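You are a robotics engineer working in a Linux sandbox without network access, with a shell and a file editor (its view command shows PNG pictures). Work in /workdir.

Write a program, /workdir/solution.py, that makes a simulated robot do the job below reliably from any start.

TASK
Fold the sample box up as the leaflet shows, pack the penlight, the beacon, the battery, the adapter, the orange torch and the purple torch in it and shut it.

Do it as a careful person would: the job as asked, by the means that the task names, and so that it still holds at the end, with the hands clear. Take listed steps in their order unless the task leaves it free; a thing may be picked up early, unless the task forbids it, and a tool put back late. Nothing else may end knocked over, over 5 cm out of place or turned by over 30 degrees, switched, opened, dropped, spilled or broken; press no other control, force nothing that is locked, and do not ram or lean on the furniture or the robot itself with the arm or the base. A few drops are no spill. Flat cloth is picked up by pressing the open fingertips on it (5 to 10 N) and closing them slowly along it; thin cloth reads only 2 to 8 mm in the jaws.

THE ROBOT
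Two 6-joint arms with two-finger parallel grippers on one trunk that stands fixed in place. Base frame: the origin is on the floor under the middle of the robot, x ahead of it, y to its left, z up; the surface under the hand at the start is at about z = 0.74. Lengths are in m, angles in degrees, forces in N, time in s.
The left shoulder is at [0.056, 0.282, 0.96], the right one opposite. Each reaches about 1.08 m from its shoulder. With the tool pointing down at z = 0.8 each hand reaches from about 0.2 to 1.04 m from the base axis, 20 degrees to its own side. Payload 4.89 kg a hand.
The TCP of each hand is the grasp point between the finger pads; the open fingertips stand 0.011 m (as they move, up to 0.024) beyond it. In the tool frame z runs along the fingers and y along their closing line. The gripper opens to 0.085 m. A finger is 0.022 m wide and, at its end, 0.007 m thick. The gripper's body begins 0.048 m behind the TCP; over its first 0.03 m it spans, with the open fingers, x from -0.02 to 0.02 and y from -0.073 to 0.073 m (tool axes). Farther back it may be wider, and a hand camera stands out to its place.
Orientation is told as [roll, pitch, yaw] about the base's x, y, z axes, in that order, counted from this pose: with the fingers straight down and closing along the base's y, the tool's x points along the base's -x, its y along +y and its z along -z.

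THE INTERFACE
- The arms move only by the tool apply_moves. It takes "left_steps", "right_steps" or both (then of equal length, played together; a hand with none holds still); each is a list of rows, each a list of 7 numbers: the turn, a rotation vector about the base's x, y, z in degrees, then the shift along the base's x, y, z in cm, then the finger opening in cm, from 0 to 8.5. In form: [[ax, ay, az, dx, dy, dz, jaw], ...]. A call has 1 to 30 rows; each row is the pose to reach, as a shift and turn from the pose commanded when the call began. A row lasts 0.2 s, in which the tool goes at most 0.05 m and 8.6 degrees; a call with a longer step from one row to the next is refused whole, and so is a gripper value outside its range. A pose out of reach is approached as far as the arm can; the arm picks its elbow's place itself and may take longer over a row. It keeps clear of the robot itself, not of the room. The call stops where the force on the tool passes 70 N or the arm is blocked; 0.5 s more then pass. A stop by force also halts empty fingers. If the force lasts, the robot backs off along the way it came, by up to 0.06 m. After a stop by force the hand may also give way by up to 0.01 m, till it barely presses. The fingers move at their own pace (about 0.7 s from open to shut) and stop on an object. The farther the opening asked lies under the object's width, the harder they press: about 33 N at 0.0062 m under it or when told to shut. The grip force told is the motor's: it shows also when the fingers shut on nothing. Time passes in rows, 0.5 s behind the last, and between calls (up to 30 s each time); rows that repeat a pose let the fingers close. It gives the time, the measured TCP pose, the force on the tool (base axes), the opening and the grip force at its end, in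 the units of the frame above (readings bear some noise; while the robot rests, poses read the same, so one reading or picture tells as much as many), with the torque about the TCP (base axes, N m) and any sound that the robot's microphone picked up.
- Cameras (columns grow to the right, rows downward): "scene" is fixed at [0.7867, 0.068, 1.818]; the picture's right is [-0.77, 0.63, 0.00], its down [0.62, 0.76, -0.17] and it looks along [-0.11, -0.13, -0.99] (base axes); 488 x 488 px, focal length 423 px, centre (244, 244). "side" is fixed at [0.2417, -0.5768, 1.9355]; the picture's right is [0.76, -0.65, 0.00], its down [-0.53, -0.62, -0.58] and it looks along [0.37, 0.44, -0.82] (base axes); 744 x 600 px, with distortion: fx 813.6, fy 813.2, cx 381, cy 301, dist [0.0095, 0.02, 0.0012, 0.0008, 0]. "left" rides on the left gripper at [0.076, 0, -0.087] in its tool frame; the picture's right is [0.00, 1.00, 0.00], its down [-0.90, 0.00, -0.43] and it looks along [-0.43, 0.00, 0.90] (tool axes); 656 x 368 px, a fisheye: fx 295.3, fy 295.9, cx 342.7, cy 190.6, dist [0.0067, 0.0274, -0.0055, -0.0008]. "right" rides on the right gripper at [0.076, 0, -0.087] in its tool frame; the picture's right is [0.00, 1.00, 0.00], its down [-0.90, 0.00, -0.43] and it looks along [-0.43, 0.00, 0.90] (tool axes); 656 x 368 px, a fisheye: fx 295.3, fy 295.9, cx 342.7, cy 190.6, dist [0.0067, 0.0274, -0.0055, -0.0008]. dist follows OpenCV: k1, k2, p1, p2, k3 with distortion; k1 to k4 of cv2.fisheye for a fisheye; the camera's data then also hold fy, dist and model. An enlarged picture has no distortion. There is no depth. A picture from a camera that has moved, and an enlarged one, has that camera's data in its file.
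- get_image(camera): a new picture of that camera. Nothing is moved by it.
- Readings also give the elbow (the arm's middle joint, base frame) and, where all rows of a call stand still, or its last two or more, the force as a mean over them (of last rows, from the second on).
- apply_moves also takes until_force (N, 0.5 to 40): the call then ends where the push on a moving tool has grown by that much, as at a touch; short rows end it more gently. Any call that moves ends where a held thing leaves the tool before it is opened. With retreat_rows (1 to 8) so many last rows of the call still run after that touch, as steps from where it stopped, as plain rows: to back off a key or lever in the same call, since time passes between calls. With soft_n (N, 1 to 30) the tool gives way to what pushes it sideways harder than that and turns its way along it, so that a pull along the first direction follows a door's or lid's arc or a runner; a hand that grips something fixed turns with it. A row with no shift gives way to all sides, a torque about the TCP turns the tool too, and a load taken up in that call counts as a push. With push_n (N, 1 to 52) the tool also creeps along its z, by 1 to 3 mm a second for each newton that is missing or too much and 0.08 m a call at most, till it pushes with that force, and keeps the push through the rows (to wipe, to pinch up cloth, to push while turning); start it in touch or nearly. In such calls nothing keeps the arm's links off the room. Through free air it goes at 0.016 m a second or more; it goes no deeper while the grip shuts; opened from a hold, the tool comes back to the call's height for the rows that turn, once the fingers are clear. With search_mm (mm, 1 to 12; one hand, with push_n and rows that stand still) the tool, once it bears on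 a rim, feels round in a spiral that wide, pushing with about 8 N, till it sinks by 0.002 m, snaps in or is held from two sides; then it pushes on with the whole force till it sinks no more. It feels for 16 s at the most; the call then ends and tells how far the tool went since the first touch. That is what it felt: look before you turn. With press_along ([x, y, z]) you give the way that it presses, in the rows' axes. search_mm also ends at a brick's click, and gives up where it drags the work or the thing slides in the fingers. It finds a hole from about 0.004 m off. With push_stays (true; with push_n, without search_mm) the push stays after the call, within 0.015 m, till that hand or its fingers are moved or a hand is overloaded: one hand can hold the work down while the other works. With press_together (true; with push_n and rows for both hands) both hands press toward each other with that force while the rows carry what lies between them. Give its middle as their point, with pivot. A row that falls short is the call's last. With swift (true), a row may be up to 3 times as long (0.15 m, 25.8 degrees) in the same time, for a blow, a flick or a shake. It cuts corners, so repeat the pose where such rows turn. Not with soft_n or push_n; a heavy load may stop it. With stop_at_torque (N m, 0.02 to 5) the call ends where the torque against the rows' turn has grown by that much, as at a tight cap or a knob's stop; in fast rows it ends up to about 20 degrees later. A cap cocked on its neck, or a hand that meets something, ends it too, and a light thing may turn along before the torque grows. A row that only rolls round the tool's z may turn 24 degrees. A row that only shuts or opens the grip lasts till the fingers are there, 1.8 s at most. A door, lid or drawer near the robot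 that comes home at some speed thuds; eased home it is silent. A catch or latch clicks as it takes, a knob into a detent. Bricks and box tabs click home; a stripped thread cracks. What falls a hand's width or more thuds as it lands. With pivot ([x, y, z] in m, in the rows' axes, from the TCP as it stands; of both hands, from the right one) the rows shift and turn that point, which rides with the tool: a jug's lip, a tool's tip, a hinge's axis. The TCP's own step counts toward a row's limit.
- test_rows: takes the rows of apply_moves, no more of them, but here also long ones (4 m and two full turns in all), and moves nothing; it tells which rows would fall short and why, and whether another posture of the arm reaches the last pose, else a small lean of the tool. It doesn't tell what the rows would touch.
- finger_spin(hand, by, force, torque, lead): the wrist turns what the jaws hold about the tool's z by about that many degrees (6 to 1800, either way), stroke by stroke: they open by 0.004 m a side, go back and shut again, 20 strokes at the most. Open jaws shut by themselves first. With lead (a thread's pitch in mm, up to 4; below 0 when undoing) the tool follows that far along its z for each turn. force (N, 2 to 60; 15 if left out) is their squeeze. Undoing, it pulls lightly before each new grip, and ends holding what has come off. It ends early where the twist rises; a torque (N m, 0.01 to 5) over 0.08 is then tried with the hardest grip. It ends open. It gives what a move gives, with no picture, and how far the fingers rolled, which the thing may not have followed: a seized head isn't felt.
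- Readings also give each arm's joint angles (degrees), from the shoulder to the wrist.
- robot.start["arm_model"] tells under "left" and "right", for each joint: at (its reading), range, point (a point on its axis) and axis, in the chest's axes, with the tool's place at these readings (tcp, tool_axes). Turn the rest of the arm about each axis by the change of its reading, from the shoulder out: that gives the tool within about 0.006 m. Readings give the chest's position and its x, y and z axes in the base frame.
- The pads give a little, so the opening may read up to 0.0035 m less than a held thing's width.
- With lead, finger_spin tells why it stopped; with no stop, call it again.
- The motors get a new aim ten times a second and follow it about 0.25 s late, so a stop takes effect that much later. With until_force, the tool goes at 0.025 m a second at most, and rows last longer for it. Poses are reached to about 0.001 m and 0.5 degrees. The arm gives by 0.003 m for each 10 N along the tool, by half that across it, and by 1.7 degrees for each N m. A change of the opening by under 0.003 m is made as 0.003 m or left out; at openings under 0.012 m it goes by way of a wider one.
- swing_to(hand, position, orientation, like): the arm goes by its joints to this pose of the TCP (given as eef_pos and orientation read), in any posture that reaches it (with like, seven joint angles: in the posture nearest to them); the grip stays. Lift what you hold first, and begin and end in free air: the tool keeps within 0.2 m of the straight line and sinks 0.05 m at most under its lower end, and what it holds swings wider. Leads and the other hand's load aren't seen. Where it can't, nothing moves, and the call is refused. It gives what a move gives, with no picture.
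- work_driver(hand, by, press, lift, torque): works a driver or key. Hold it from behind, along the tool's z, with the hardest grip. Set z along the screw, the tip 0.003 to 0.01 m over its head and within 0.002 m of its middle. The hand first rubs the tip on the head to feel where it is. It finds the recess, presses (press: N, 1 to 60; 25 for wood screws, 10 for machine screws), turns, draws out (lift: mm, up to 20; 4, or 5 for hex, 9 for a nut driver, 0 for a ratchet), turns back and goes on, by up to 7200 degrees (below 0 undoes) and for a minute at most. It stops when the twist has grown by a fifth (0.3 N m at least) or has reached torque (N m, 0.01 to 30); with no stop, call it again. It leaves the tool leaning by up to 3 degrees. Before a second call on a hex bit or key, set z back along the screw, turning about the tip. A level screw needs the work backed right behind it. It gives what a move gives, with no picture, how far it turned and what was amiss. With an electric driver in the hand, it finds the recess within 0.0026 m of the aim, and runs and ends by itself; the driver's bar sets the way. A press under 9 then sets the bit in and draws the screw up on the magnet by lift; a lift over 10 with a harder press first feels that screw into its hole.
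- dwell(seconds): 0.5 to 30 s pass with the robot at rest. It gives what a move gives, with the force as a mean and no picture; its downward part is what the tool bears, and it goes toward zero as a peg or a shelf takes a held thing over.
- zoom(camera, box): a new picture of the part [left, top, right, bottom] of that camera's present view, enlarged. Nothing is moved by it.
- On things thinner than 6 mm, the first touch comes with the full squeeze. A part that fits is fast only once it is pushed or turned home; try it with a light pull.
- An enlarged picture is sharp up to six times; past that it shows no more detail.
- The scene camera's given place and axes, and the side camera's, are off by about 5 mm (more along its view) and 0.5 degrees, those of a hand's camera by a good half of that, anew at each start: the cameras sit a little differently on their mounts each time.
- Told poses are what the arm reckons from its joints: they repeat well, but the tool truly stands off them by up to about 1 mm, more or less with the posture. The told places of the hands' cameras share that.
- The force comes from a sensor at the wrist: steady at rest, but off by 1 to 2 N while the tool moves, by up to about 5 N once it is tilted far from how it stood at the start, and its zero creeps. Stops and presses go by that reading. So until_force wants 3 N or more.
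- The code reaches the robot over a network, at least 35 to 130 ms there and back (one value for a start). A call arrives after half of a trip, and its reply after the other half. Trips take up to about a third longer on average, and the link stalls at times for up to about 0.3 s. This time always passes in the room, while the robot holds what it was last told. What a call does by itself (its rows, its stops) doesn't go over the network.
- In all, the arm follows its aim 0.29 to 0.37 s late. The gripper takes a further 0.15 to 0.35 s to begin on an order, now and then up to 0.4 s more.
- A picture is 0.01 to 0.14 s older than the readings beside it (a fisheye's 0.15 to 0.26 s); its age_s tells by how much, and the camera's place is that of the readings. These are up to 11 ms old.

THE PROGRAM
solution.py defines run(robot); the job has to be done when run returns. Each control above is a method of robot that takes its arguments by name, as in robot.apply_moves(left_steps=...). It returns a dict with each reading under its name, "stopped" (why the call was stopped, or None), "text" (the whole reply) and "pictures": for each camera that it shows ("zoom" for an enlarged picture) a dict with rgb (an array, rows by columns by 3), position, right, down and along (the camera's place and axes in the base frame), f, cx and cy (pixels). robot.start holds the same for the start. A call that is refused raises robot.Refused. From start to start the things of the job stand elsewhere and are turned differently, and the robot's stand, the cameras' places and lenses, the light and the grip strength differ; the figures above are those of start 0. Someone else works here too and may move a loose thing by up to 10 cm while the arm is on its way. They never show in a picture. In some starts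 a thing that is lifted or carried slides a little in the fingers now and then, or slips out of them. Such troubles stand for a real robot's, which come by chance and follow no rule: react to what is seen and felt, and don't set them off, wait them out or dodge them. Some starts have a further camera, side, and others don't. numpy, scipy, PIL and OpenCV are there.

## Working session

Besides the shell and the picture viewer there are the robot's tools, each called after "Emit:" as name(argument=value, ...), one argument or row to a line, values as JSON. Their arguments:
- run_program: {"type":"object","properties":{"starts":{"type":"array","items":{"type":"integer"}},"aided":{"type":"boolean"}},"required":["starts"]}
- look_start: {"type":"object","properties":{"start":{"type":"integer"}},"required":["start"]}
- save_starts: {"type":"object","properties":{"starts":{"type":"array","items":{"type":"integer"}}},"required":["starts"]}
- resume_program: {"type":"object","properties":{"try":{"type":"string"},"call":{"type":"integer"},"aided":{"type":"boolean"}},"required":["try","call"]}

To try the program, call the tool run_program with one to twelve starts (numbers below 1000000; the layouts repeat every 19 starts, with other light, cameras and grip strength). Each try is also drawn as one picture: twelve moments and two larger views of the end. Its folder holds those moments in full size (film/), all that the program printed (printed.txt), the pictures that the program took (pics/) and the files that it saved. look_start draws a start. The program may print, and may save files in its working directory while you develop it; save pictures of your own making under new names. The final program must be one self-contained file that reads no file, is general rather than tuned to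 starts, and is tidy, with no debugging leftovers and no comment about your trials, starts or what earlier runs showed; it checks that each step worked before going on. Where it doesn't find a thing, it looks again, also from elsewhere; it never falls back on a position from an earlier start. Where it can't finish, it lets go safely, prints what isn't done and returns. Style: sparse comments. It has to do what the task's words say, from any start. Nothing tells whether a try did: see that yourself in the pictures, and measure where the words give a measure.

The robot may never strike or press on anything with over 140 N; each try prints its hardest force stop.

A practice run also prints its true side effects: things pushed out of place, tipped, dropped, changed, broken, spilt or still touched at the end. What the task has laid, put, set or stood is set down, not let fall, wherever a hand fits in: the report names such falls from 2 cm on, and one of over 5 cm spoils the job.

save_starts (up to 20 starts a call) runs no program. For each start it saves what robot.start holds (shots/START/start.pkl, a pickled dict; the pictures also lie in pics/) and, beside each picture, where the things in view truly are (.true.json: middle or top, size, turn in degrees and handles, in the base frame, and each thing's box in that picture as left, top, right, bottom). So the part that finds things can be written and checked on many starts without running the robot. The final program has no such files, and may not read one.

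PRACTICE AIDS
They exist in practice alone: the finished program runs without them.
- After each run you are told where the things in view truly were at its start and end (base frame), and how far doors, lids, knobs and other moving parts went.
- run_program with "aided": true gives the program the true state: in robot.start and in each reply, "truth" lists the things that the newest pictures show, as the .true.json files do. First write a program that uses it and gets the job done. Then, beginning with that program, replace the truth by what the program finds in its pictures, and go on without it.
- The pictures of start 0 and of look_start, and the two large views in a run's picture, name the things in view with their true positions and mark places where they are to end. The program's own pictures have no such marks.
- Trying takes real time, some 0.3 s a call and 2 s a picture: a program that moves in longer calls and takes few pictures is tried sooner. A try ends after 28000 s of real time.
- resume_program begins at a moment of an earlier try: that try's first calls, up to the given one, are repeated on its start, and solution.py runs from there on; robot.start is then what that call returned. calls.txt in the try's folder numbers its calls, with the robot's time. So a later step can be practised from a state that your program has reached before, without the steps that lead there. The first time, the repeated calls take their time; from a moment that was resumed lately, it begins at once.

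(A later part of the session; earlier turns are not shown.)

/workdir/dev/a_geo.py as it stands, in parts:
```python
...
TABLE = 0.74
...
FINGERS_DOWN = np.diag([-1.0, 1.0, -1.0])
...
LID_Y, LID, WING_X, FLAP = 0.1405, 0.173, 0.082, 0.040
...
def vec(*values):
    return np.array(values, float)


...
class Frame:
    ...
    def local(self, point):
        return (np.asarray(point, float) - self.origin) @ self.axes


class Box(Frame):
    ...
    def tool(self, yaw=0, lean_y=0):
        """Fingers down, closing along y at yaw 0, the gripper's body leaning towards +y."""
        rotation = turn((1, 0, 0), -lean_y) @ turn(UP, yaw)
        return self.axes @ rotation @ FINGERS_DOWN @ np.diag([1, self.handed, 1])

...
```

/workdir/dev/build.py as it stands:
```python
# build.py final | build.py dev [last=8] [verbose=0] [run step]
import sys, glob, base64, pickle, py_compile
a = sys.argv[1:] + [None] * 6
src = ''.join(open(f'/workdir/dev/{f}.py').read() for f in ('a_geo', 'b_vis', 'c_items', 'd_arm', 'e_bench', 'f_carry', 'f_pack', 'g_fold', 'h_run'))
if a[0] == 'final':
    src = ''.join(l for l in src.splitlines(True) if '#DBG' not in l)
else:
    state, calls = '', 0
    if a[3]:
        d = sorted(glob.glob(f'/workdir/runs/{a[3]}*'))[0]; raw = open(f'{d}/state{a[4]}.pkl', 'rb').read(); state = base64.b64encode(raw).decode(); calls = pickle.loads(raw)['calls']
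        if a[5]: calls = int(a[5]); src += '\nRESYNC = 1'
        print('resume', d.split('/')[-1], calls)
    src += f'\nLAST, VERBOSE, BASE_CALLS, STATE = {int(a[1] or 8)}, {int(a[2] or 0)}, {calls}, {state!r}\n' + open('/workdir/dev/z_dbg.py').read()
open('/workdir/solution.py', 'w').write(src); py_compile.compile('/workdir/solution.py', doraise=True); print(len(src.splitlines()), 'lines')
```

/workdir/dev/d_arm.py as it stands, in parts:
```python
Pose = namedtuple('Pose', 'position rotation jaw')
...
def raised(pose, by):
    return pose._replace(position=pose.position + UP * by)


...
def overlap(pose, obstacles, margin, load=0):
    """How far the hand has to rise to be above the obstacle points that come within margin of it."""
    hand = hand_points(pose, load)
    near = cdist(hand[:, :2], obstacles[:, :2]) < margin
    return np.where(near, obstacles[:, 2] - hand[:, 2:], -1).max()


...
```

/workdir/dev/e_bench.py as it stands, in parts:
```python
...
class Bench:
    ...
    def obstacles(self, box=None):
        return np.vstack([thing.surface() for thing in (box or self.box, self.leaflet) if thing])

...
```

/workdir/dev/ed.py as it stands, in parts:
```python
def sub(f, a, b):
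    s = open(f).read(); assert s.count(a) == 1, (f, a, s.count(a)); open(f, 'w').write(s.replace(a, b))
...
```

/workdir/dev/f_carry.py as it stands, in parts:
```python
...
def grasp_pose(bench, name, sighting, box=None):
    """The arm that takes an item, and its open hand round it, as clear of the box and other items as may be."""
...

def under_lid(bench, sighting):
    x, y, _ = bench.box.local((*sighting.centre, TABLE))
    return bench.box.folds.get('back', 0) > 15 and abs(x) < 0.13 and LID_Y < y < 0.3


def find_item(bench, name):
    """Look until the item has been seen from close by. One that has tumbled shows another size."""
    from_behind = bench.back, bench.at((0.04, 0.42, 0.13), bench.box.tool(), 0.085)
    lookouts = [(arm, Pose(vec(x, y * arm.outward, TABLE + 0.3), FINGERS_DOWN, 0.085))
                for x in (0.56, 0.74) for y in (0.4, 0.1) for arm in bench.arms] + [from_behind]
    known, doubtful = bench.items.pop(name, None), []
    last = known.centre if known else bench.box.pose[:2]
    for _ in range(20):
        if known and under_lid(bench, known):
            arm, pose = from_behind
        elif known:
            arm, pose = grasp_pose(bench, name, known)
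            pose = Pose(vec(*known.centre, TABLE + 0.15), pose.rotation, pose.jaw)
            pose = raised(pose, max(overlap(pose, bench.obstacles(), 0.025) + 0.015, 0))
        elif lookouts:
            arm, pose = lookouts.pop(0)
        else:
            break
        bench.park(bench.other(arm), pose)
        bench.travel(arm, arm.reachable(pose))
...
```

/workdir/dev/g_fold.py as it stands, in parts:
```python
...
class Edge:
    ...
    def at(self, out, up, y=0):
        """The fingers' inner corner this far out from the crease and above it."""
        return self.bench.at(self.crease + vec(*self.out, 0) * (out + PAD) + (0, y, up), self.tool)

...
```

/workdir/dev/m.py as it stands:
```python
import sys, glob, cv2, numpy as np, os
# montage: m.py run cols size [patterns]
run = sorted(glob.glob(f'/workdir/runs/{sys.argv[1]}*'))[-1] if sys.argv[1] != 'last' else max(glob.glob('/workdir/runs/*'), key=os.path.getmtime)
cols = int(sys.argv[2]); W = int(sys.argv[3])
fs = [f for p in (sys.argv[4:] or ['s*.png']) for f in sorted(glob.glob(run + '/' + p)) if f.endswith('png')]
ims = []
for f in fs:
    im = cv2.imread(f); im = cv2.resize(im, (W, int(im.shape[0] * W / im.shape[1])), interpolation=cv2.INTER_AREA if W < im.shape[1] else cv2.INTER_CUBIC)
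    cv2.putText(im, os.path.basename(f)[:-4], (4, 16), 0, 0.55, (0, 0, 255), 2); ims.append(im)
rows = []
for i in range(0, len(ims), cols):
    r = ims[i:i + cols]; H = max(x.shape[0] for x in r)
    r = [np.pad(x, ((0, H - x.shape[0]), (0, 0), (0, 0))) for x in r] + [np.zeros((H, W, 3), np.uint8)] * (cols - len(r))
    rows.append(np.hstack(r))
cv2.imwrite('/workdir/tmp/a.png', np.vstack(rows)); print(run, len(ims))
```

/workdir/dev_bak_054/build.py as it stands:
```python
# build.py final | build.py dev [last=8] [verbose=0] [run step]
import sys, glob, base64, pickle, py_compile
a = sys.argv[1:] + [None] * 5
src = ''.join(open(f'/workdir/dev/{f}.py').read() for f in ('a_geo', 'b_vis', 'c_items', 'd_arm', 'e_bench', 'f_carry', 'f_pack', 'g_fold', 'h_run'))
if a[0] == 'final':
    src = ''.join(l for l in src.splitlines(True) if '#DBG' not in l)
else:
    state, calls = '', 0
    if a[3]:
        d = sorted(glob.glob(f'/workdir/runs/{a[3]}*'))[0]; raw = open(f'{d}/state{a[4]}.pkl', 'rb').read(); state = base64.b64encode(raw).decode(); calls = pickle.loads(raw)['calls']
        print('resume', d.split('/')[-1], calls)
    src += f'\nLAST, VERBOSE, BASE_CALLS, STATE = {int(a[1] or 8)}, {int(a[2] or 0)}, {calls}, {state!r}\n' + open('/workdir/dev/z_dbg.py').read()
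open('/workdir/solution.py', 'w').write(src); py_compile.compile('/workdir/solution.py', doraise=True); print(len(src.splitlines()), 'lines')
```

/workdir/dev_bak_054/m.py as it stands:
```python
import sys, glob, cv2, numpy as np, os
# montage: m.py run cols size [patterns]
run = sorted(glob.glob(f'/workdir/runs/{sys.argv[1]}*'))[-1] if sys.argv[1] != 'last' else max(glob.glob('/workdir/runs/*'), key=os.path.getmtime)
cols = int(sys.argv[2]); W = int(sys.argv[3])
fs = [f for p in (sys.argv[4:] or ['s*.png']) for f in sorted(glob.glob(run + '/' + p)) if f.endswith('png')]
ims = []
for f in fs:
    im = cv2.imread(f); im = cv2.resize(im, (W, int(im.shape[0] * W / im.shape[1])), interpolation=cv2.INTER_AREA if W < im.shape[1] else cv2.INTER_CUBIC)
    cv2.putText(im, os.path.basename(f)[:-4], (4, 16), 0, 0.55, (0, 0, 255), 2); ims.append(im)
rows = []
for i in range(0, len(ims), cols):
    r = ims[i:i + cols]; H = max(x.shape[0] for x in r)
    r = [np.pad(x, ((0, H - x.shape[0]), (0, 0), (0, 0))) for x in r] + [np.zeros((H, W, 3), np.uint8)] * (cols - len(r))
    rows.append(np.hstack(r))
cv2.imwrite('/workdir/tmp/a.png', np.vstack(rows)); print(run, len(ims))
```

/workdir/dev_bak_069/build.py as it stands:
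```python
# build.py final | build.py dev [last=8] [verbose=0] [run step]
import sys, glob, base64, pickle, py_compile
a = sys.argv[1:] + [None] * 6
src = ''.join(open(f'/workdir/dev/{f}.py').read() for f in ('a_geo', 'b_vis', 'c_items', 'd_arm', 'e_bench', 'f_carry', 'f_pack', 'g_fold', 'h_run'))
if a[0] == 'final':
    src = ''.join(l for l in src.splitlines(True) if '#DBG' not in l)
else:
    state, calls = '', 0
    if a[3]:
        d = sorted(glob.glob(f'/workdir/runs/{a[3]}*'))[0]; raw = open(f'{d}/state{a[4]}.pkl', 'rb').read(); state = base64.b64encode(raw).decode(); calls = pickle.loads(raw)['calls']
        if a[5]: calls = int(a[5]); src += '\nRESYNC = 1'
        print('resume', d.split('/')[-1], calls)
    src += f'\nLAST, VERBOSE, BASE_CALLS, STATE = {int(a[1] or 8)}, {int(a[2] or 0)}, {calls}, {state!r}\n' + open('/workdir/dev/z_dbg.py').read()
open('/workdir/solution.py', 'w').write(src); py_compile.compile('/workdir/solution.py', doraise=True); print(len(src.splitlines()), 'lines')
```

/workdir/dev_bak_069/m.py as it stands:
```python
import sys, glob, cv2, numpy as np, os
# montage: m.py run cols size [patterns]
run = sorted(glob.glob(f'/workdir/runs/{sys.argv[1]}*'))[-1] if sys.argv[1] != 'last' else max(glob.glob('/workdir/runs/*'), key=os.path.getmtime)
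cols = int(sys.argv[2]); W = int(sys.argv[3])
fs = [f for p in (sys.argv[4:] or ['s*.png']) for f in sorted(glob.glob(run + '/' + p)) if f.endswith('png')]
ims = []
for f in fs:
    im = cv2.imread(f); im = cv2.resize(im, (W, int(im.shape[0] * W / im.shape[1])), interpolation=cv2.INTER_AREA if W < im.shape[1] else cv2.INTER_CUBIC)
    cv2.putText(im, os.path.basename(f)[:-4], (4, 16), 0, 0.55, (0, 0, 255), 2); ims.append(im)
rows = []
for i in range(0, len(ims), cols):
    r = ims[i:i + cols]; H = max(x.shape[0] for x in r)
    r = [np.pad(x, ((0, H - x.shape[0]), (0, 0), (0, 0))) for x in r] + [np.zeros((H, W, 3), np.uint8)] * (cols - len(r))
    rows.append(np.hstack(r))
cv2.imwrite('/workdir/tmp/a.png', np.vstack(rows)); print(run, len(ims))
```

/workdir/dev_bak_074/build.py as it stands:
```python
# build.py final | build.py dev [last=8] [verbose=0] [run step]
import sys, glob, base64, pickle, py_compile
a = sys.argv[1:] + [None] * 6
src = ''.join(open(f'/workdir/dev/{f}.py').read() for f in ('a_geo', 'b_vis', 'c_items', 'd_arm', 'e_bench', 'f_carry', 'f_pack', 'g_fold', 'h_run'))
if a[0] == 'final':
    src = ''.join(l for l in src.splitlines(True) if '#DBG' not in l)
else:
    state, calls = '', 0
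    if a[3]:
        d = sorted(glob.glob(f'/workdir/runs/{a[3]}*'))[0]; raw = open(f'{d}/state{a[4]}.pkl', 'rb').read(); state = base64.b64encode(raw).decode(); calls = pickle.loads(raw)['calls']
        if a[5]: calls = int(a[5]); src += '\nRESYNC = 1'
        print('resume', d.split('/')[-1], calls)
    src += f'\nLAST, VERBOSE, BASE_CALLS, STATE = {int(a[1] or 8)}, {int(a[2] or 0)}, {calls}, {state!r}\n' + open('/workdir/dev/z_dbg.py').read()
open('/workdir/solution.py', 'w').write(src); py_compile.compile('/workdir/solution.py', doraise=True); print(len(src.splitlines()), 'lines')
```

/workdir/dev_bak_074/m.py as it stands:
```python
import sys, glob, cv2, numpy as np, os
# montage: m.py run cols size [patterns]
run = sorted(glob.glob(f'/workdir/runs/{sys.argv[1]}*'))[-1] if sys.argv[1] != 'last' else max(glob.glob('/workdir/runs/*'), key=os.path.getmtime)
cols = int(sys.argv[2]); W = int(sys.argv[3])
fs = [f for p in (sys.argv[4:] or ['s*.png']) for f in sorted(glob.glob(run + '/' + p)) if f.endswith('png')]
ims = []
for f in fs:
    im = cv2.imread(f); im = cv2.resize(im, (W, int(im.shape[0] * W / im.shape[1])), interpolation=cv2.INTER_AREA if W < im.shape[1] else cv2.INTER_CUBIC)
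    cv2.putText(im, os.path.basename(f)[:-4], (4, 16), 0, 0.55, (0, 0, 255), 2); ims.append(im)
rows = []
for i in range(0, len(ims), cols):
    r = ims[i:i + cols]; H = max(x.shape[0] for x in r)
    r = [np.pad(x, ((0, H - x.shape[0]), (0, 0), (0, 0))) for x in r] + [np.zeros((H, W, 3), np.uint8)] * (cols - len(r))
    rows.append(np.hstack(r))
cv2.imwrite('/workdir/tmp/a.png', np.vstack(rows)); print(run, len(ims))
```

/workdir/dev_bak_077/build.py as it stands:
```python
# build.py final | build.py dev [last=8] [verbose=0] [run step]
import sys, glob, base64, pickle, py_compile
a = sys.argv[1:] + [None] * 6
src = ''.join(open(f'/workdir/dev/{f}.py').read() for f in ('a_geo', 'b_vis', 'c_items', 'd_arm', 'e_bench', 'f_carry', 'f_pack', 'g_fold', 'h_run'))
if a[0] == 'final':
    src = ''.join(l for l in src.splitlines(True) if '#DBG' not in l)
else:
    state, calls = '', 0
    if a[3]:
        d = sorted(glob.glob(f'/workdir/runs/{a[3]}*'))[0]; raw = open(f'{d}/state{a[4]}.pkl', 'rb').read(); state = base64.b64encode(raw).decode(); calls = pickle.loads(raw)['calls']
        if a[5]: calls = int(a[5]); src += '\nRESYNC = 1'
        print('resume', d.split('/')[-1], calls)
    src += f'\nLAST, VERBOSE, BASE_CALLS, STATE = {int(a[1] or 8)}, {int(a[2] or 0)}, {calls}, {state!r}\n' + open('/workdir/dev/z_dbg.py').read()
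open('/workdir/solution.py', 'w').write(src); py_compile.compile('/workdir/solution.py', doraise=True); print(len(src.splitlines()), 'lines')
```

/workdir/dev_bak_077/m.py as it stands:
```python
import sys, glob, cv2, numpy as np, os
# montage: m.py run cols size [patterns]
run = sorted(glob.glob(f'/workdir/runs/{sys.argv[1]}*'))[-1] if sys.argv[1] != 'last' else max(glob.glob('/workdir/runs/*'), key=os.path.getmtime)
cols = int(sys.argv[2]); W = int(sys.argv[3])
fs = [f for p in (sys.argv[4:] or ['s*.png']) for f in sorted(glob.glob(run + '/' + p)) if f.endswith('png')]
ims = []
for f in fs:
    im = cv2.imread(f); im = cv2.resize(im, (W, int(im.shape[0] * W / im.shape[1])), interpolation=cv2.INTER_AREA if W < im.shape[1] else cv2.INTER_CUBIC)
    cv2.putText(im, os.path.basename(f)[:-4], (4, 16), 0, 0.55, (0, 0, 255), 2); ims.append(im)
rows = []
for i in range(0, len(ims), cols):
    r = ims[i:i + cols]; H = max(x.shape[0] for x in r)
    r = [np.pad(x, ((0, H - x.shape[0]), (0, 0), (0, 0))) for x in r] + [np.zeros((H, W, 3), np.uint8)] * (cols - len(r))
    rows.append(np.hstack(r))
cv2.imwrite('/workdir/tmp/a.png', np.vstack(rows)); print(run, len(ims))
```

```bash
cd /workdir; ls runs/078_start57/ runs/078_start57/pics | head -80; cat runs/078_start57/log.txt | cut -c1-200 | head -80
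```

```text
runs/078_start57/:
calls.txt
film
film.png
floor386.png
floor453.png
floor520.png
log.txt
pics
printed.txt
solution.py
state7.pkl

runs/078_start57/pics:
430_left.json
430_left.png
432_right.json
432_right.png
435_right.json
435_right.png
438_right.json
438_right.png
442_left.json
442_left.png
445_left.json
445_left.png
448_left.json
448_left.png
453_right.json
453_right.png
457_left.json
457_left.png
460_left.json
460_left.png
464_right.json
464_right.png
468_left.json
468_left.png
471_left.json
471_left.png
474_left.json
474_left.png
478_right.json
478_right.png
483_left.json
483_left.png
487_right.json
487_right.png
491_left.json
491_left.png
499_left.json
499_left.png
501_right.json
501_right.png
504_right.json
504_right.png
507_right.json
507_right.png
512_left.json
512_left.png
515_left.json
515_left.png
518_left.json
518_left.png
522_right.json
522_right.png
526_left.json
526_left.png
529_left.json
529_left.png
533_right.json
533_right.png
537_left.json
537_left.png
540_left.json
540_left.png
543_left.json
543_left.png
548_right.json
548_right.png
[375 787s] == 7 packing
[376 791s]   mv l 13 tip [-19.8 400.4 239.6] f [-0.4 -0.4  0. ] j0
[380 793s] locate [731.9 -67.4   5.4] err [-0.   0.6] m511 c0 top=90/88 back=38/nan lid=0/-0 flap=44/44 nbe=97/nan nw=94/94 fbe=93/nan fw=95/94
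[381 796s]   mv r 10 tip [ 12.  -29.8 160.2] f [ 0.1 -0.7  0.1] j0
[383 797s] locate [733.2 -66.6   5.8] err [1.3 1.3] m207 c2 top=90/88 back=36/nan lid=2/nan flap=44/44 nbe=97/nan nw=96/nan fbe=95/nan fw=94/nan
[384 799s]   mv r 5 tip [ 79.6  20.4 159.9] f [-0.2 -0.4 -0.4] j0
[386 800s] locate [732.7 -66.5   5.6] err [0.8 1.5] m143 c5 top=90/88 back=36/38 lid=2/nan flap=44/44 nbe=97/nan nw=96/nan fbe=96/93 fw=93/94
[386 800s] survey 
[387 804s]   mv r 12 tip [ -20.4 -300.1  179.9] f [ 0.6  0.8 -1.3] j0
[388 807s]   mv l 6 tip [ 40.  420.6 130.1] f [ 0.2 -0.   0.1] j85
[391 810s]   mv l 8 tip [-126.1  481.1  289.9] f [ 0.9 -0.3 -0.4] j85
[394 814s]   mv l 8 tip [ 40.3 419.7 130. ] f [ 0.2 -0.3  0.2] j85
[397 817s]   mv l 6 tip [-19.6 400.4 240.1] f [ 0.2 -0.2 -0.2] j0
[398 820s]   mv r 8 tip [-204.1 -315.5  290.1] f [-0.  -0.3 -0.9] j85
[401 824s]   mv r 8 tip [ -20.1 -299.9  179.5] f [ 0.7 -0.3  0. ] j0
[402 827s]   mv l 10 tip [-155.7  182.7  289.7] f [ 0.2  0.3 -0.5] j85
[405 832s]   mv l 11 tip [ 40.5 419.7 129.9] f [-0.1 -0.2 -0.1] j85
[408 835s]   mv l 6 tip [-19.3 400.5 240. ] f [ 0.5 -0.2  0. ] j0
[409 838s]   mv r 12 tip [-175.9  -16.7  289.9] f [ 0.4  0.4 -1.1] j85
[412 843s]   mv r 12 tip [ -20.6 -300.3  180.1] f [-0.1  0.2 -0.9] j0
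[413 846s]   mv l 6 tip [ 40.6 419.7 130.1] f [ 0.   0.  -0.1] j85
[416 849s]   mv l 6 tip [ 53.  463.9 290. ] f [-0.  -0.2 -0.3] j85
[419 853s]   mv l 6 tip [ 40.7 420.2 130.7] f [-0.1 -0.2 -0.1] j85
[422 856s]   mv l 6 tip [-20.2 400.4 240.1] f [ 0.3 -0.1 -0.6] j0
[423 858s]   mv r 5 tip [ -25.6 -332.5  289.6] f [-0.5  0.3 -1.4] j85
[426 862s]   mv r 5 tip [ -19.9 -300.   179.2] f [0.1 0.7 0.2] j0
[427 864s]   mv l 9 tip [ 23.6 164.5 289.8] f [-0.2  0.2 -0.3] j85
[430 869s]   mv l 9 tip [-20.  400.2 240.2] f [ 0.1 -0.2 -0.3] j0
[431 872s]   mv r 10 tip [  3.8 -34.  290. ] f [-0.4 -0.7 -0.6] j85
[434 877s]   mv r 10 tip [ -20.  -300.2  179.9] f [ 0.   0.  -0.6] j0
[435 880s]   mv l 6 tip [ 40.5 420.1 130.7] f [ 0.3  0.1 -0.1] j85
[437 881s] FAILED the penlight is not to be seen ['pack:1157', 'put_in_box:1105', 'g:1587', 'pick_up:862', 'g:1587', 'find_item:847']
[439 884s]   mv r 6 tip [ -20.4 -300.3  249.8] f [ 0.1  0.5 -0.7] j0
[441 887s]   mv l 6 tip [ 40.2 420.1 200. ] f [ 0.1  0.1 -0.7] j85
[442 888s]   mv l 4 tip [-20.3 399.6 240. ] f [ 0.7  0.  -0.6] j0
[443 890s]   mv r 4 tip [ -19.7 -300.1  180.6] f [-0.5  0.3 -0.4] j0
[447 892s] locate [732.  -67.    5.4] err [0.1 1. ] m506 c0 top=90/88 back=38/nan lid=0/-0 flap=44/44 nbe=97/nan nw=97/94 fbe=96/nan fw=95/94
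[448 896s]   mv r 10 tip [ 12.6 -29.7 160.1] f [ 0.1 -0.5 -0.9] j0
[450 897s] locate [732.9 -66.7   5.8] err [1.  1.2] m187 c2 top=90/88 back=36/nan lid=2/nan flap=44/44 nbe=97/nan nw=97/nan fbe=97/nan fw=93/nan
[451 899s]   mv r 5 tip [ 79.6  20.1 159.9] f [-0.6 -0.1 -0.8] j0
[453 900s] locate [732.7 -66.4   5.6] err [0.9 1.6] m141 c5 top=90/88 back=36/38 lid=2/nan flap=44/44 nbe=97/nan nw=97/nan fbe=97/93 fw=93/94
[453 900s] survey 
[454 903s]   mv r 12 tip [ -19.2 -300.1  180.1] f [ 0.9  0.7 -0.1] j0
[455 906s]   mv l 6 tip [ 39.8 419.  130.5] f [0.7 0.  0.4] j85
[458 909s]   mv l 8 tip [-126.5  481.1  289.7] f [ 0.5 -0.6 -0.2] j85
[461 913s]   mv l 8 tip [ 39.8 419.5 130.2] f [ 0.3 -0.4  0.1] j85
[464 916s]   mv l 6 tip [-20.5 399.3 239.8] f [0.4 0.1 0. ] j0
[465 919s]   mv r 8 tip [-204.1 -315.5  289.9] f [ 0.3  0.2 -0.5] j85
[468 923s]   mv r 8 tip [ -19.3 -299.9  180.7] f [ 0.3  0.1 -0.5] j0
[469 926s]   mv l 10 tip [-155.9  182.6  290.1] f [ 0.5 -0.2  0. ] j85
[472 930s]   mv l 11 tip [ 40.  419.9 130.1] f [ 0.2 -0.   0. ] j85
[475 934s]   mv l 6 tip [-20.5 400.  239.9] f [ 0.4 -0.  -0.7] j0
[476 937s]   mv r 12 tip [-174.6  -16.4  289.7] f [ 1.1 -0.7 -0.7] j85
[479 942s]   mv r 12 tip [ -19.3 -300.2  180.3] f [0.1 0.8 0. ] j0
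[480 945s]   mv l 6 tip [ 40.3 419.5 130.3] f [-0.  -0.3  0.1] j85
[483 948s]   mv l 6 tip [ 52.7 463.  290. ] f [ 0.3 -0.5  0.3] j85
[486 952s]   mv l 6 tip [ 40.  419.5 130.2] f [-0.1 -0.6  0.1] j85
[489 955s]   mv l 6 tip [-20.2 400.1 240.2] f [ 0.3 -0.1 -0.5] j0
[490 958s]   mv r 5 tip [ -25.  -332.2  289.5] f [-0.5 -0.4 -0.2] j85
[493 962s]   mv r 5 tip [ -19.2 -299.3  180. ] f [0.  0.3 0. ] j0
[494 964s]   mv l 9 tip [ 23.2 164.3 290.1] f [-0.1  0.3 -0.2] j85
[497 969s]   mv l 9 tip [-20.2 400.  239.7] f [ 0.2 -0.5 -0.3] j0
[498 972s]   mv r 10 tip [  4.4 -33.2 289.5] f [-0.2 -0.6 -0.8] j85
[501 977s]   mv r 10 tip [ -20.  -299.4  180.5] f [-0.7 -0.  -0.5] j0
[502 980s]   mv l 6 tip [ 39.9 419.1 130.8] f [ 0.1 -0.3  0.1] j85
[504 981s] FAILED the penlight is not to be seen ['pack:1157', 'put_in_box:1105', 'g:1587', 'pick_up:862', 'g:1587', 'find_item:847']
[506 984s]   mv r 6 tip [ -19.9 -298.9  250.7] f [ 0.3  0.3 -1.5] j0
[508 987s]   mv l 6 tip [ 40.  420.1 200. ] f [ 0.3 -0.1 -1. ] j85
[509 989s]   mv l 4 tip [-19.9 400.  240.1] f [0.7 0.1 0.1] j0
[510 991s]   mv r 4 tip [ -19.3 -300.1  179.1] f [-0.1 -0.7 -0.4] j0
[514 993s] locate [732.  -66.8   5.5] err [0.1 1.2] m523 c0 top=90/88 back=38/nan lid=0/-0 flap=44/44 nbe=97/nan nw=98/94 fbe=97/nan fw=95/94
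[515 997s]   mv r 10 tip [ 12.1 -31.2 159.3] f [-0.2  0.  -0.1] j0
[517 998s] locate [733.3 -66.5   5.8] err [1.4 1.4] m208 c2 top=90/88 back=36/nan lid=2/nan flap=44/44 nbe=97/nan nw=98/nan fbe=97/nan fw=94/nan
[518 1000s]   mv r 5 tip [ 79.4  19.4 159.4] f [-0.2  0.1 -0.7] j0
[520 1001s] locate [732.9 -66.3   5.6] err [1.1 1.6] m143 c5 top=90/88 back=37/38 lid=1/nan flap=44/44 nbe=97/nan nw=98/nan fbe=97/93 fw=94/94
[520 1001s] survey 
[521 1005s]   mv r 12 tip [ -19.5 -300.1  179.6] f [ 0.3 -0.6 -1.1] j0
[522 1008s]   mv l 6 tip [ 40.2 419.3 130.9] f [ 0.2 -0.1  0.1] j85
[525 1012s]   mv l 8 tip [-127.1  480.8  290.2] f [ 0.8 -0.5 -0.2] j85
[528 1015s]   mv l 8 tip [ 40.3 419.6 130.3] f [ 0.1 -0.2  0.2] j85
```

```bash
cd /workdir/dev; python3 m.py 078 2 656 'pics/457_left.png' 'pics/460_left.png' 'pics/471_left.png' 'pics/483_left.png'; ls ../runs/078_start57/pics | head -3; grep -n get_image ../runs/078_start57/calls.txt | sed -n '55,80p'
```

```text
/workdir/runs/078_start57 4
430_left.json
430_left.png
432_right.json
407:407 832.8 s get_image
411:411 839.1 s get_image
415:415 847.4 s get_image
418:418 850.6 s get_image
421:421 853.9 s get_image
425:425 858.8 s get_image
429:429 865.2 s get_image
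433:433 872.9 s get_image
437:437 880.9 s get_image
445:445 891.3 s get_image
447:447 892.5 s get_image
450:450 896.8 s get_image
453:453 899.8 s get_image
457:457 907.0 s get_image
460:460 910.6 s get_image
463:463 914.3 s get_image
467:467 919.8 s get_image
471:471 927.1 s get_image
474:474 931.5 s get_image
478:478 937.8 s get_image
482:482 946.5 s get_image
485:485 949.7 s get_image
488:488 953.0 s get_image
492:492 958.8 s get_image
496:496 965.6 s get_image
500:500 973.2 s get_image
```

View /workdir/tmp/a.png

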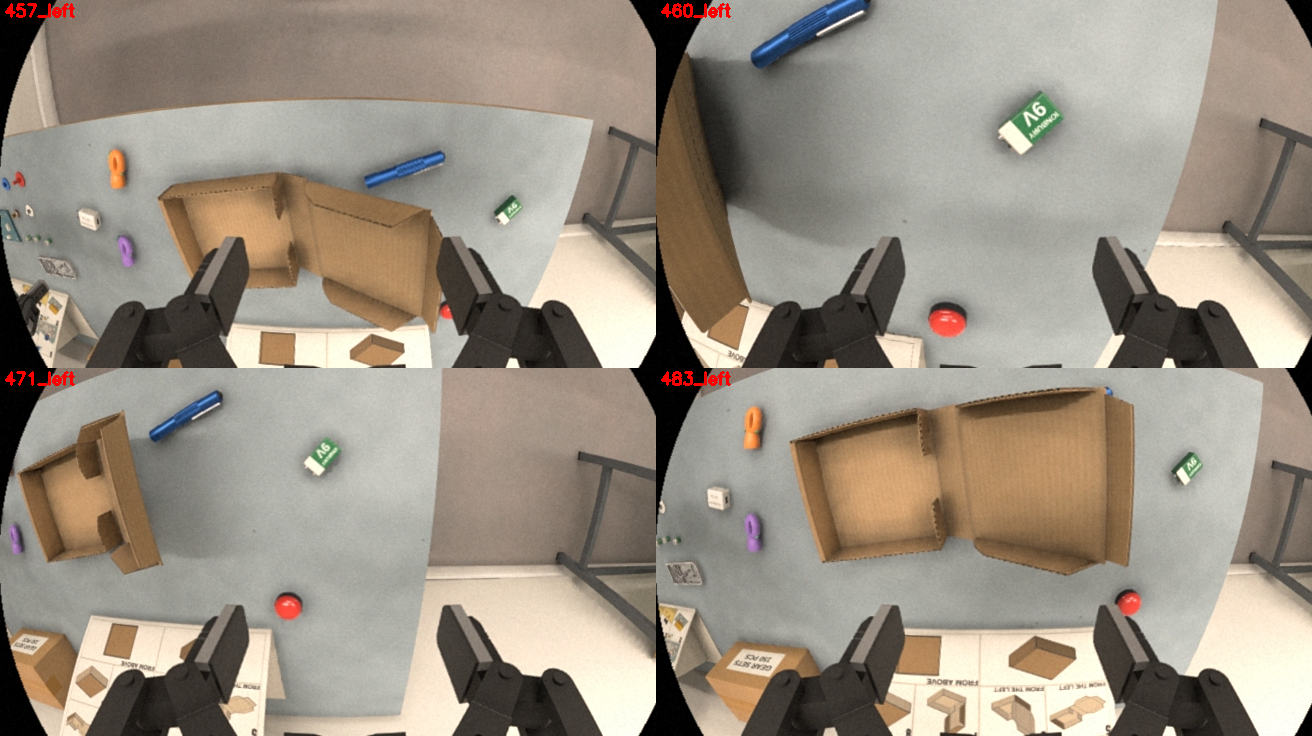

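```bash
cd /workdir/dev; cat > /tmp/p.py <<'E'
from ed import *
sub('f_carry.py', '''def under_lid(bench, sighting):
    x, y, _ = bench.box.local((*sighting.centre, TABLE))
    return bench.box.folds.get('back', 0) > 15 and abs(x) < 0.13 and LID_Y < y < 0.3


def find_item(bench, name):
    """Look until the item has been seen from close by. One that has tumbled shows another size."""
    from_behind = bench.back, bench.at((0.04, 0.42, 0.13), bench.box.tool(), 0.085)
    lookouts = [(arm, Pose(vec(x, y * arm.outward, TABLE + 0.3), FINGERS_DOWN, 0.085))
                for x in (0.56, 0.74) for y in (0.4, 0.1) for arm in bench.arms] + [from_behind]
    known, doubtful = bench.items.pop(name, None), []
    last = known.centre if known else bench.box.pose[:2]
    for _ in range(20):
        if known and under_lid(bench, known):
            arm, pose = from_behind
        elif known:
            arm, pose = grasp_pose(bench, name, known)
            pose = Pose(vec(*known.centre, TABLE + 0.15), pose.rotation, pose.jaw)
            pose = raised(pose, max(overlap(pose, bench.obstacles(), 0.025) + 0.015, 0))
        elif lookouts:
            arm, pose = lookouts.pop(0)
        else:
            break
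''', '''def view_under_lid(bench, x):
    return bench.back, bench.at((x, 0.42, 0.15), bench.box.tool(), 0.085)


def close_view(bench, name, sighting):
    """The arm that takes a close look at an item, and its pose for that."""
    x, y, _ = bench.box.local((*sighting.centre, TABLE))
    if bench.box.folds.get('back', 0) > 15 and abs(x) < 0.13 and LID_Y < y < 0.3:
        return view_under_lid(bench, x)
    arm, pose = grasp_pose(bench, name, sighting)
    pose = pose._replace(position=vec(*sighting.centre, TABLE + 0.15))
    return arm, raised(pose, max(overlap(pose, bench.obstacles(), 0.025) + 0.015, 0))


def find_item(bench, name):
    """Look until the item has been seen from close by. One that has tumbled shows another size."""
    lookouts = [(arm, Pose(vec(x, y * arm.outward, TABLE + 0.3), FINGERS_DOWN, 0.085))
                for x in (0.56, 0.74) for y in (0.4, 0.1) for arm in bench.arms] + [view_under_lid(bench, 0)]
    known, doubtful = bench.items.pop(name, None), []
    last = known.centre if known else bench.box.pose[:2]
    for _ in range(20):
        if not known and not lookouts:
            break
        arm, pose = close_view(bench, name, known) if known else lookouts.pop(0)
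''')
E
python3 /tmp/p.py; cat ed.py; python3 build.py dev 7 1 077_start57 7 375
```

```text
def sub(f, a, b):
    s = open(f).read(); assert s.count(a) == 1, (f, a, s.count(a)); open(f, 'w').write(s.replace(a, b))
def between(f, a, b, new):
    s = open(f).read(); i = s.index(a); j = s.index(b, i) if b else len(s); open(f, 'w').write(s[:i] + new + s[j:])
resume 077_start57 375
1667 linesTraceback (most recent call last):
  File "/tmp/p.py", line 1, in <module>
    from ed import *
ModuleNotFoundError: No module named 'ed'
```

```bash
cd /workdir/dev; PYTHONPATH=. python3 /tmp/p.py && python3 build.py dev 7 1 077_start57 7 375
```

```text
resume 077_start57 375
1668 lines
```

Emit:
resume_program(
  try="077_start57",
  call=375,
  aided=true,
)

```text
start 57: the program ran to its end; ended at 1076 s after 182 calls; force stops 0; side effects: none; picture: runs/079_start57/film.png
truly, at the start (base frame, m): sample box middle [0.8, -0.042, 0.741], turned 7.0 degrees; penlight middle [0.579, 0.196, 0.749], turned -118.0 degrees; sample box inside top [0.8, -0.04, 0.743], turned 7.0 degrees; beacon middle [0.918, 0.212, 0.753], turned 97.0 degrees; battery middle [0.7, 0.375, 0.748], turned -42.0 degrees; adapter middle [0.718, -0.4, 0.751], turned -104.0 degrees; torch middle [0.652, -0.242, 0.751], turned -15.0 degrees; torch middle [0.754, -0.304, 0.751], turned -12.0 degrees; sample box left lid wing middle [0.674, 0.176, 0.741], turned to 0.0 degrees (shut 90.0, open 0.0); sample box left back ear middle [0.677, 0.061, 0.741], turned to 0.0 degrees (shut 90.0, open 0.0); sample box lid middle [0.774, 0.184, 0.741], turned to 0.0 degrees (shut 90.0, open 0.0); sample box lid flap middle [0.762, 0.29, 0.741], turned to 0.0 degrees (shut 90.0, open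 0.0); sample box back wall middle [0.787, 0.074, 0.741], turned to -0.0 degrees (shut 90.0, open 0.0); sample box left front ear middle [0.704, -0.171, 0.741], turned to -0.0 degrees (shut 90.0, open 0.0); sample box left side middle [0.69, -0.054, 0.741], turned to 0.0 degrees (shut 90.0, open 0.0); sample box right lid wing middle [0.874, 0.199, 0.741], turned to -0.0 degrees (shut 90.0, open 0.0)
truly, at the end (base frame, m): sample box middle [0.732, -0.068, 0.741], turned 6.0 degrees; penlight middle [0.722, 0.0, 0.752], turned 6.0 degrees; sample box inside top [0.731, -0.066, 0.743], turned 6.0 degrees; beacon middle [0.747, -0.119, 0.756], turned 14.0 degrees; battery middle [0.781, -0.08, 0.751], turned 5.0 degrees; adapter middle [0.686, -0.093, 0.754], turned -175.0 degrees; torch middle [0.687, -0.046, 0.754], turned 9.0 degrees; torch middle [0.763, -0.039, 0.754], turned 11.0 degrees; sample box right side middle [0.818, -0.06, 0.766], turned to 89.9 degrees (shut 90.0, open 0.0); sample box lid flap middle [0.705, 0.201, 0.897], turned to 44.4 degrees (shut 90.0, open 0.0); sample box right back ear middle [0.782, 0.024, 0.766], turned to 93.2 degrees (shut 90.0, open 0.0); sample box right lid wing middle [0.793, 0.129, 0.842], turned to 93.5 degrees (shut 90.0, open 0.0); sample box wall top middle [0.74, -0.156, 0.791], turned to 87.5 degrees (shut 90.0, open 0.0); sample box inner wall middle [0.74, -0.152, 0.767], turned to 91.6 degrees (shut 90.0, open 0.0); sample box back wall middle [0.721, 0.042, 0.757], turned to 38.2 degrees (shut 90.0, open 0.0); sample box front wall middle [0.741, -0.159, 0.766], turned to 89.4 degrees (shut 90.0, open 0.0)
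truly, parts that move: sample box left lid wing turns from 90 (shut) to 0 (open) degrees: 0 at the start, 0 to 94.1 on the way, 94.1 at the end; sample box left back ear turns from 90 (shut) to 0 (open) degrees: 0 at the start, 0 to 93.9 on the way, 93.9 at the end; sample box lid turns from 90 (shut) to 0 (open) degrees: 0 at the start, -0.6 to 0 on the way, -0.6 at the end; sample box lid flap turns from 90 (shut) to 0 (open) degrees: 0 at the start, 0 to 44.4 on the way, 44.4 at the end; sample box back wall turns from 90 (shut) to 0 (open) degrees: -0 at the start, -0 to 38.2 on the way, 38.2 at the end; sample box left front ear turns from 90 (shut) to 0 (open) degrees: -0 at the start, -0 to 89.6 on the way, 89.6 at the end; sample box left side turns from 90 (shut) to 0 (open) degrees: 0 at the start, 0 to 90 on the way, 90 at the end; sample box right lid wing turns from 90 (shut) to 0 (open) degrees: -0 at the start, -0 to 93.5 on the way, 93.5 at the end
done
```

```bash
cd /workdir; cut -c1-150 runs/079_start57/log.txt | sed -n 8,50p
```

```text
[386 800s] survey 
[387 804s]   mv r 12 tip [ -20.2 -300.1  179.7] f [ 0.9  0.6 -0.6] j0
[388 807s]   mv l 6 tip [-76.2 420.5 150.4] f [ 0.4 -0.3  0. ] j85
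[390 808s] found penlight [631.9 186. ] err [ 0.9 -4. ] size [124.   18.6] slant 0.76 doubt 0.4
[391 810s]   mv l 6 tip [-19.6 400.7 239.6] f [ 0.1  0.1 -0.3] j0
[395 812s] locate [731.8 -67.    5.4] err [-0.1  1. ] m501 c0 top=90/88 back=38/nan lid=0/-0 flap=44/44 nbe=97/nan nw=97/94 fbe=96/nan fw=95/94
[396 816s]   mv l 10 tip [-76.  424.7 140.3] f [ 1.3 -2.9 -3.3] j0
[397 822s]   mv l 30 tip [-76.  323.4  76.4] f [ 1.3 -2.6 -3.8] j0 until_force
[398 827s]   mv l 20 tip [-76.1 255.7  33.4] f [ 1.5 -2.6 -3.5] j0 until_force
[399 829s]   mv l 7 tip [-75.9 255.7  23.6] f [ 1.4 -2.9 -2.6] j0 until_force
[400 831s]   mv l 5 tip [-75.9 255.8  23.6] f [ 0.8 -3.3  0.3] j0 push_n press_along
[401 835s]   mv l 18 tip [-99.2 337.6  23.7] f [ 2.3 -5.3  0.4] j0 push_n press_along
[402 837s]   mv l 8 tip [-75.7 424.3 138.3] f [ 1.2 -3.2 -4. ] j0
[403 840s]   mv l 10 tip [-20.4 399.6 239.6] f [ 0.   0.  -0.3] j0
[407 842s] locate [731.7 -67.2   5.4] err [-0.2  0.8] m502 c0 top=90/88 back=38/nan lid=0/-0 flap=44/44 nbe=97/nan nw=98/94 fbe=96/nan fw=95/94
[407 842s] slot PULLED penlight [599.4 270.7]
[408 846s]   mv l 12 tip [-100.6  348.4  128.4] f [ 0.3 -0.5 -0.1] j44
[410 848s] found penlight [598.8 268.3] err [-1.2 -2.7] size [121.6  19.1] slant 0.35 doubt 0.3
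[411 850s]   mv l 5 tip [-100.8  346.1   34.9] f [ 0.2 -0.2  0.1] j44
[412 852s]   mv l 8 tip [-100.7  346.2    4.8] f [-0.1 -0.1  0. ] j44 until_force
[413 854s]   mv l 2 tip [-100.7  346.2    3.5] f [-0.  -0.1  0.6] j18
[413 854s] picked penlight left w17.6
[414 858s]   mv l 21 tip [-0.4 64.8 86.7] f [-0.2  0.  -0.7] j18
[418 861s] locate [732.6 -67.    5.6] err [0.7 1. ] m302 c3 back=37/38 lid=1/-0 flap=45/nan nbe=97/94 nw=97/94 fbe=96/93 fw=98/94
[419 863s]   mv l 4 tip [-0.5 64.3 36.5] f [-0.  -0.2 -0.1] j18
[420 865s]   mv l 8 tip [-0.3 64.3  6.7] f [ 0.3 -0.3  0.4] j18 until_force
[421 867s]   mv l 2 tip [-0.3 64.3  7. ] f [ 0.2 -0.   0.2] j26
[422 868s]   mv l 4 tip [-0.6 64.4 67. ] f [ 0.4 -0.  -0.8] j26
[422 868s] set it True dz 0.2 w26.3
[423 870s]   mv l 5 tip [ 11.6 -30.3 159.5] f [-0.1  0.3 -0.2] j0
[425 871s] locate [732.9 -67.1   5.6] err [1.  0.8] m193 c0 top=90/88 back=37/38 lid=1/nan flap=45/nan nbe=97/94 nw=98/nan fbe=96/93 fw=94/nan
[426 873s]   mv l 5 tip [ 80.2  20.  159.6] f [ 0.1 -0.4 -0.5] j0
[428 874s] locate [731.9 -67.2   5.4] err [0.  0.8] m143 c3 top=90/88 back=36/38 lid=1/-0 flap=45/nan nbe=97/nan nw=98/nan fbe=96/93 fw=94/94
[428 874s] survey pe pen[-4 66 12]
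[429 879s]   mv l 13 tip [226.9 364.  131.8] f [ 0.2 -0.4 -0.3] j68
[431 880s] found beacon [924.  316.3] err [1.  0.3] size [43.  41.5] slant 0.35 doubt 0.5
[432 882s]   mv l 5 tip [227.8 363.5  37. ] f [ 0.4 -0.   0.2] j68
[433 884s]   mv l 8 tip [227.7 363.9   6.6] f [0.5 0.2 0. ] j68 until_force
[434 886s]   mv l 2 tip [227.7 363.9   3.3] f [0.6 0.  0.2] j44
[434 886s] picked beacon left w43.6
[435 888s]   mv r 5 tip [ -20.3 -382.7  179.7] f [-0.9  0.5 -0.2] j0
[436 892s]   mv l 17 tip [  9.9 -52.8  86.6] f [ 0.6  0.2 -0.7] j44
[440 895s] locate [731.5 -68.8   5.7] err [-0.6 -0.8] m172 c0 top=90/88 back=38/38 lid=1/nan flap=45/nan nbe=97/94 nw=98/nan fbe=96/93 fw=94/nan
```

```bash
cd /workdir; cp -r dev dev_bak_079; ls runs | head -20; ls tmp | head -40
```

```text
002_start3
003_start1
004_start1
005_start1
006_start1
007_start1
008_start1
009_start1
010_start1
011_start1
012_start1
013_start1
014_start1
015_start1
016_start1
017_start1
018_start1
019_start1
020_start1
021_start1
a.png
b.png
c.png
geo.py
lay.png
rect.py
rect_raw.png
```

View /workdir/start0/pics/000_side.png

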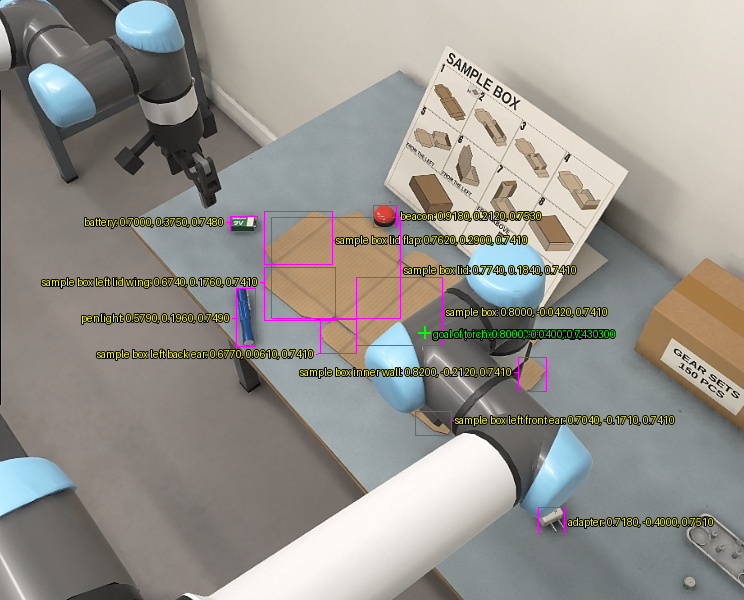

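```bash
cd /workdir; ls runs/002_start3 runs/002_start3/pics | head -50; ls runs/003_start1 runs/003_start1/pics | head -30
```

```text
runs/002_start3:
calls.txt
film
film.png
pics
printed.txt
solution.py
z_b.json
z_b.png
z_b1.json
z_b1.png
z_b2.json
z_b2.png
z_b3.json
z_b3.png
z_b4.json
z_b4.png
z_b5.json
z_b5.png
z_l.json
z_l.png
z_l1.json
z_l1.png
z_l2.json
z_l2.png

runs/002_start3/pics:
000_left.json
000_left.png
000_right.json
000_right.png
000_scene.json
000_scene.png
000_side.json
000_side.png
002_zoom.json
002_zoom.png
003_zoom.json
003_zoom.png
004_zoom.json
004_zoom.png
005_zoom.json
005_zoom.png
006_zoom.json
006_zoom.png
007_zoom.json
007_zoom.png
008_zoom.json
008_zoom.png
009_zoom.json
runs/003_start1:
calls.txt
film
film.png
pics
printed.txt
s01_a.json
s01_a.png
s02_a.json
s02_a.png
s03_a.json
s03_a.png
s04_a.json
s04_a.png
solution.py

runs/003_start1/pics:
000_left.json
000_left.png
000_right.json
000_right.png
000_scene.json
000_scene.png
000_side.json
000_side.png
008_zoom.json
008_zoom.png
009_zoom.json
009_zoom.png
010_right.json
```

```bash
cd /workdir/dev; python3 m.py 002 3 430 'z_*.png'
```

```text
/workdir/runs/002_start3 9
```

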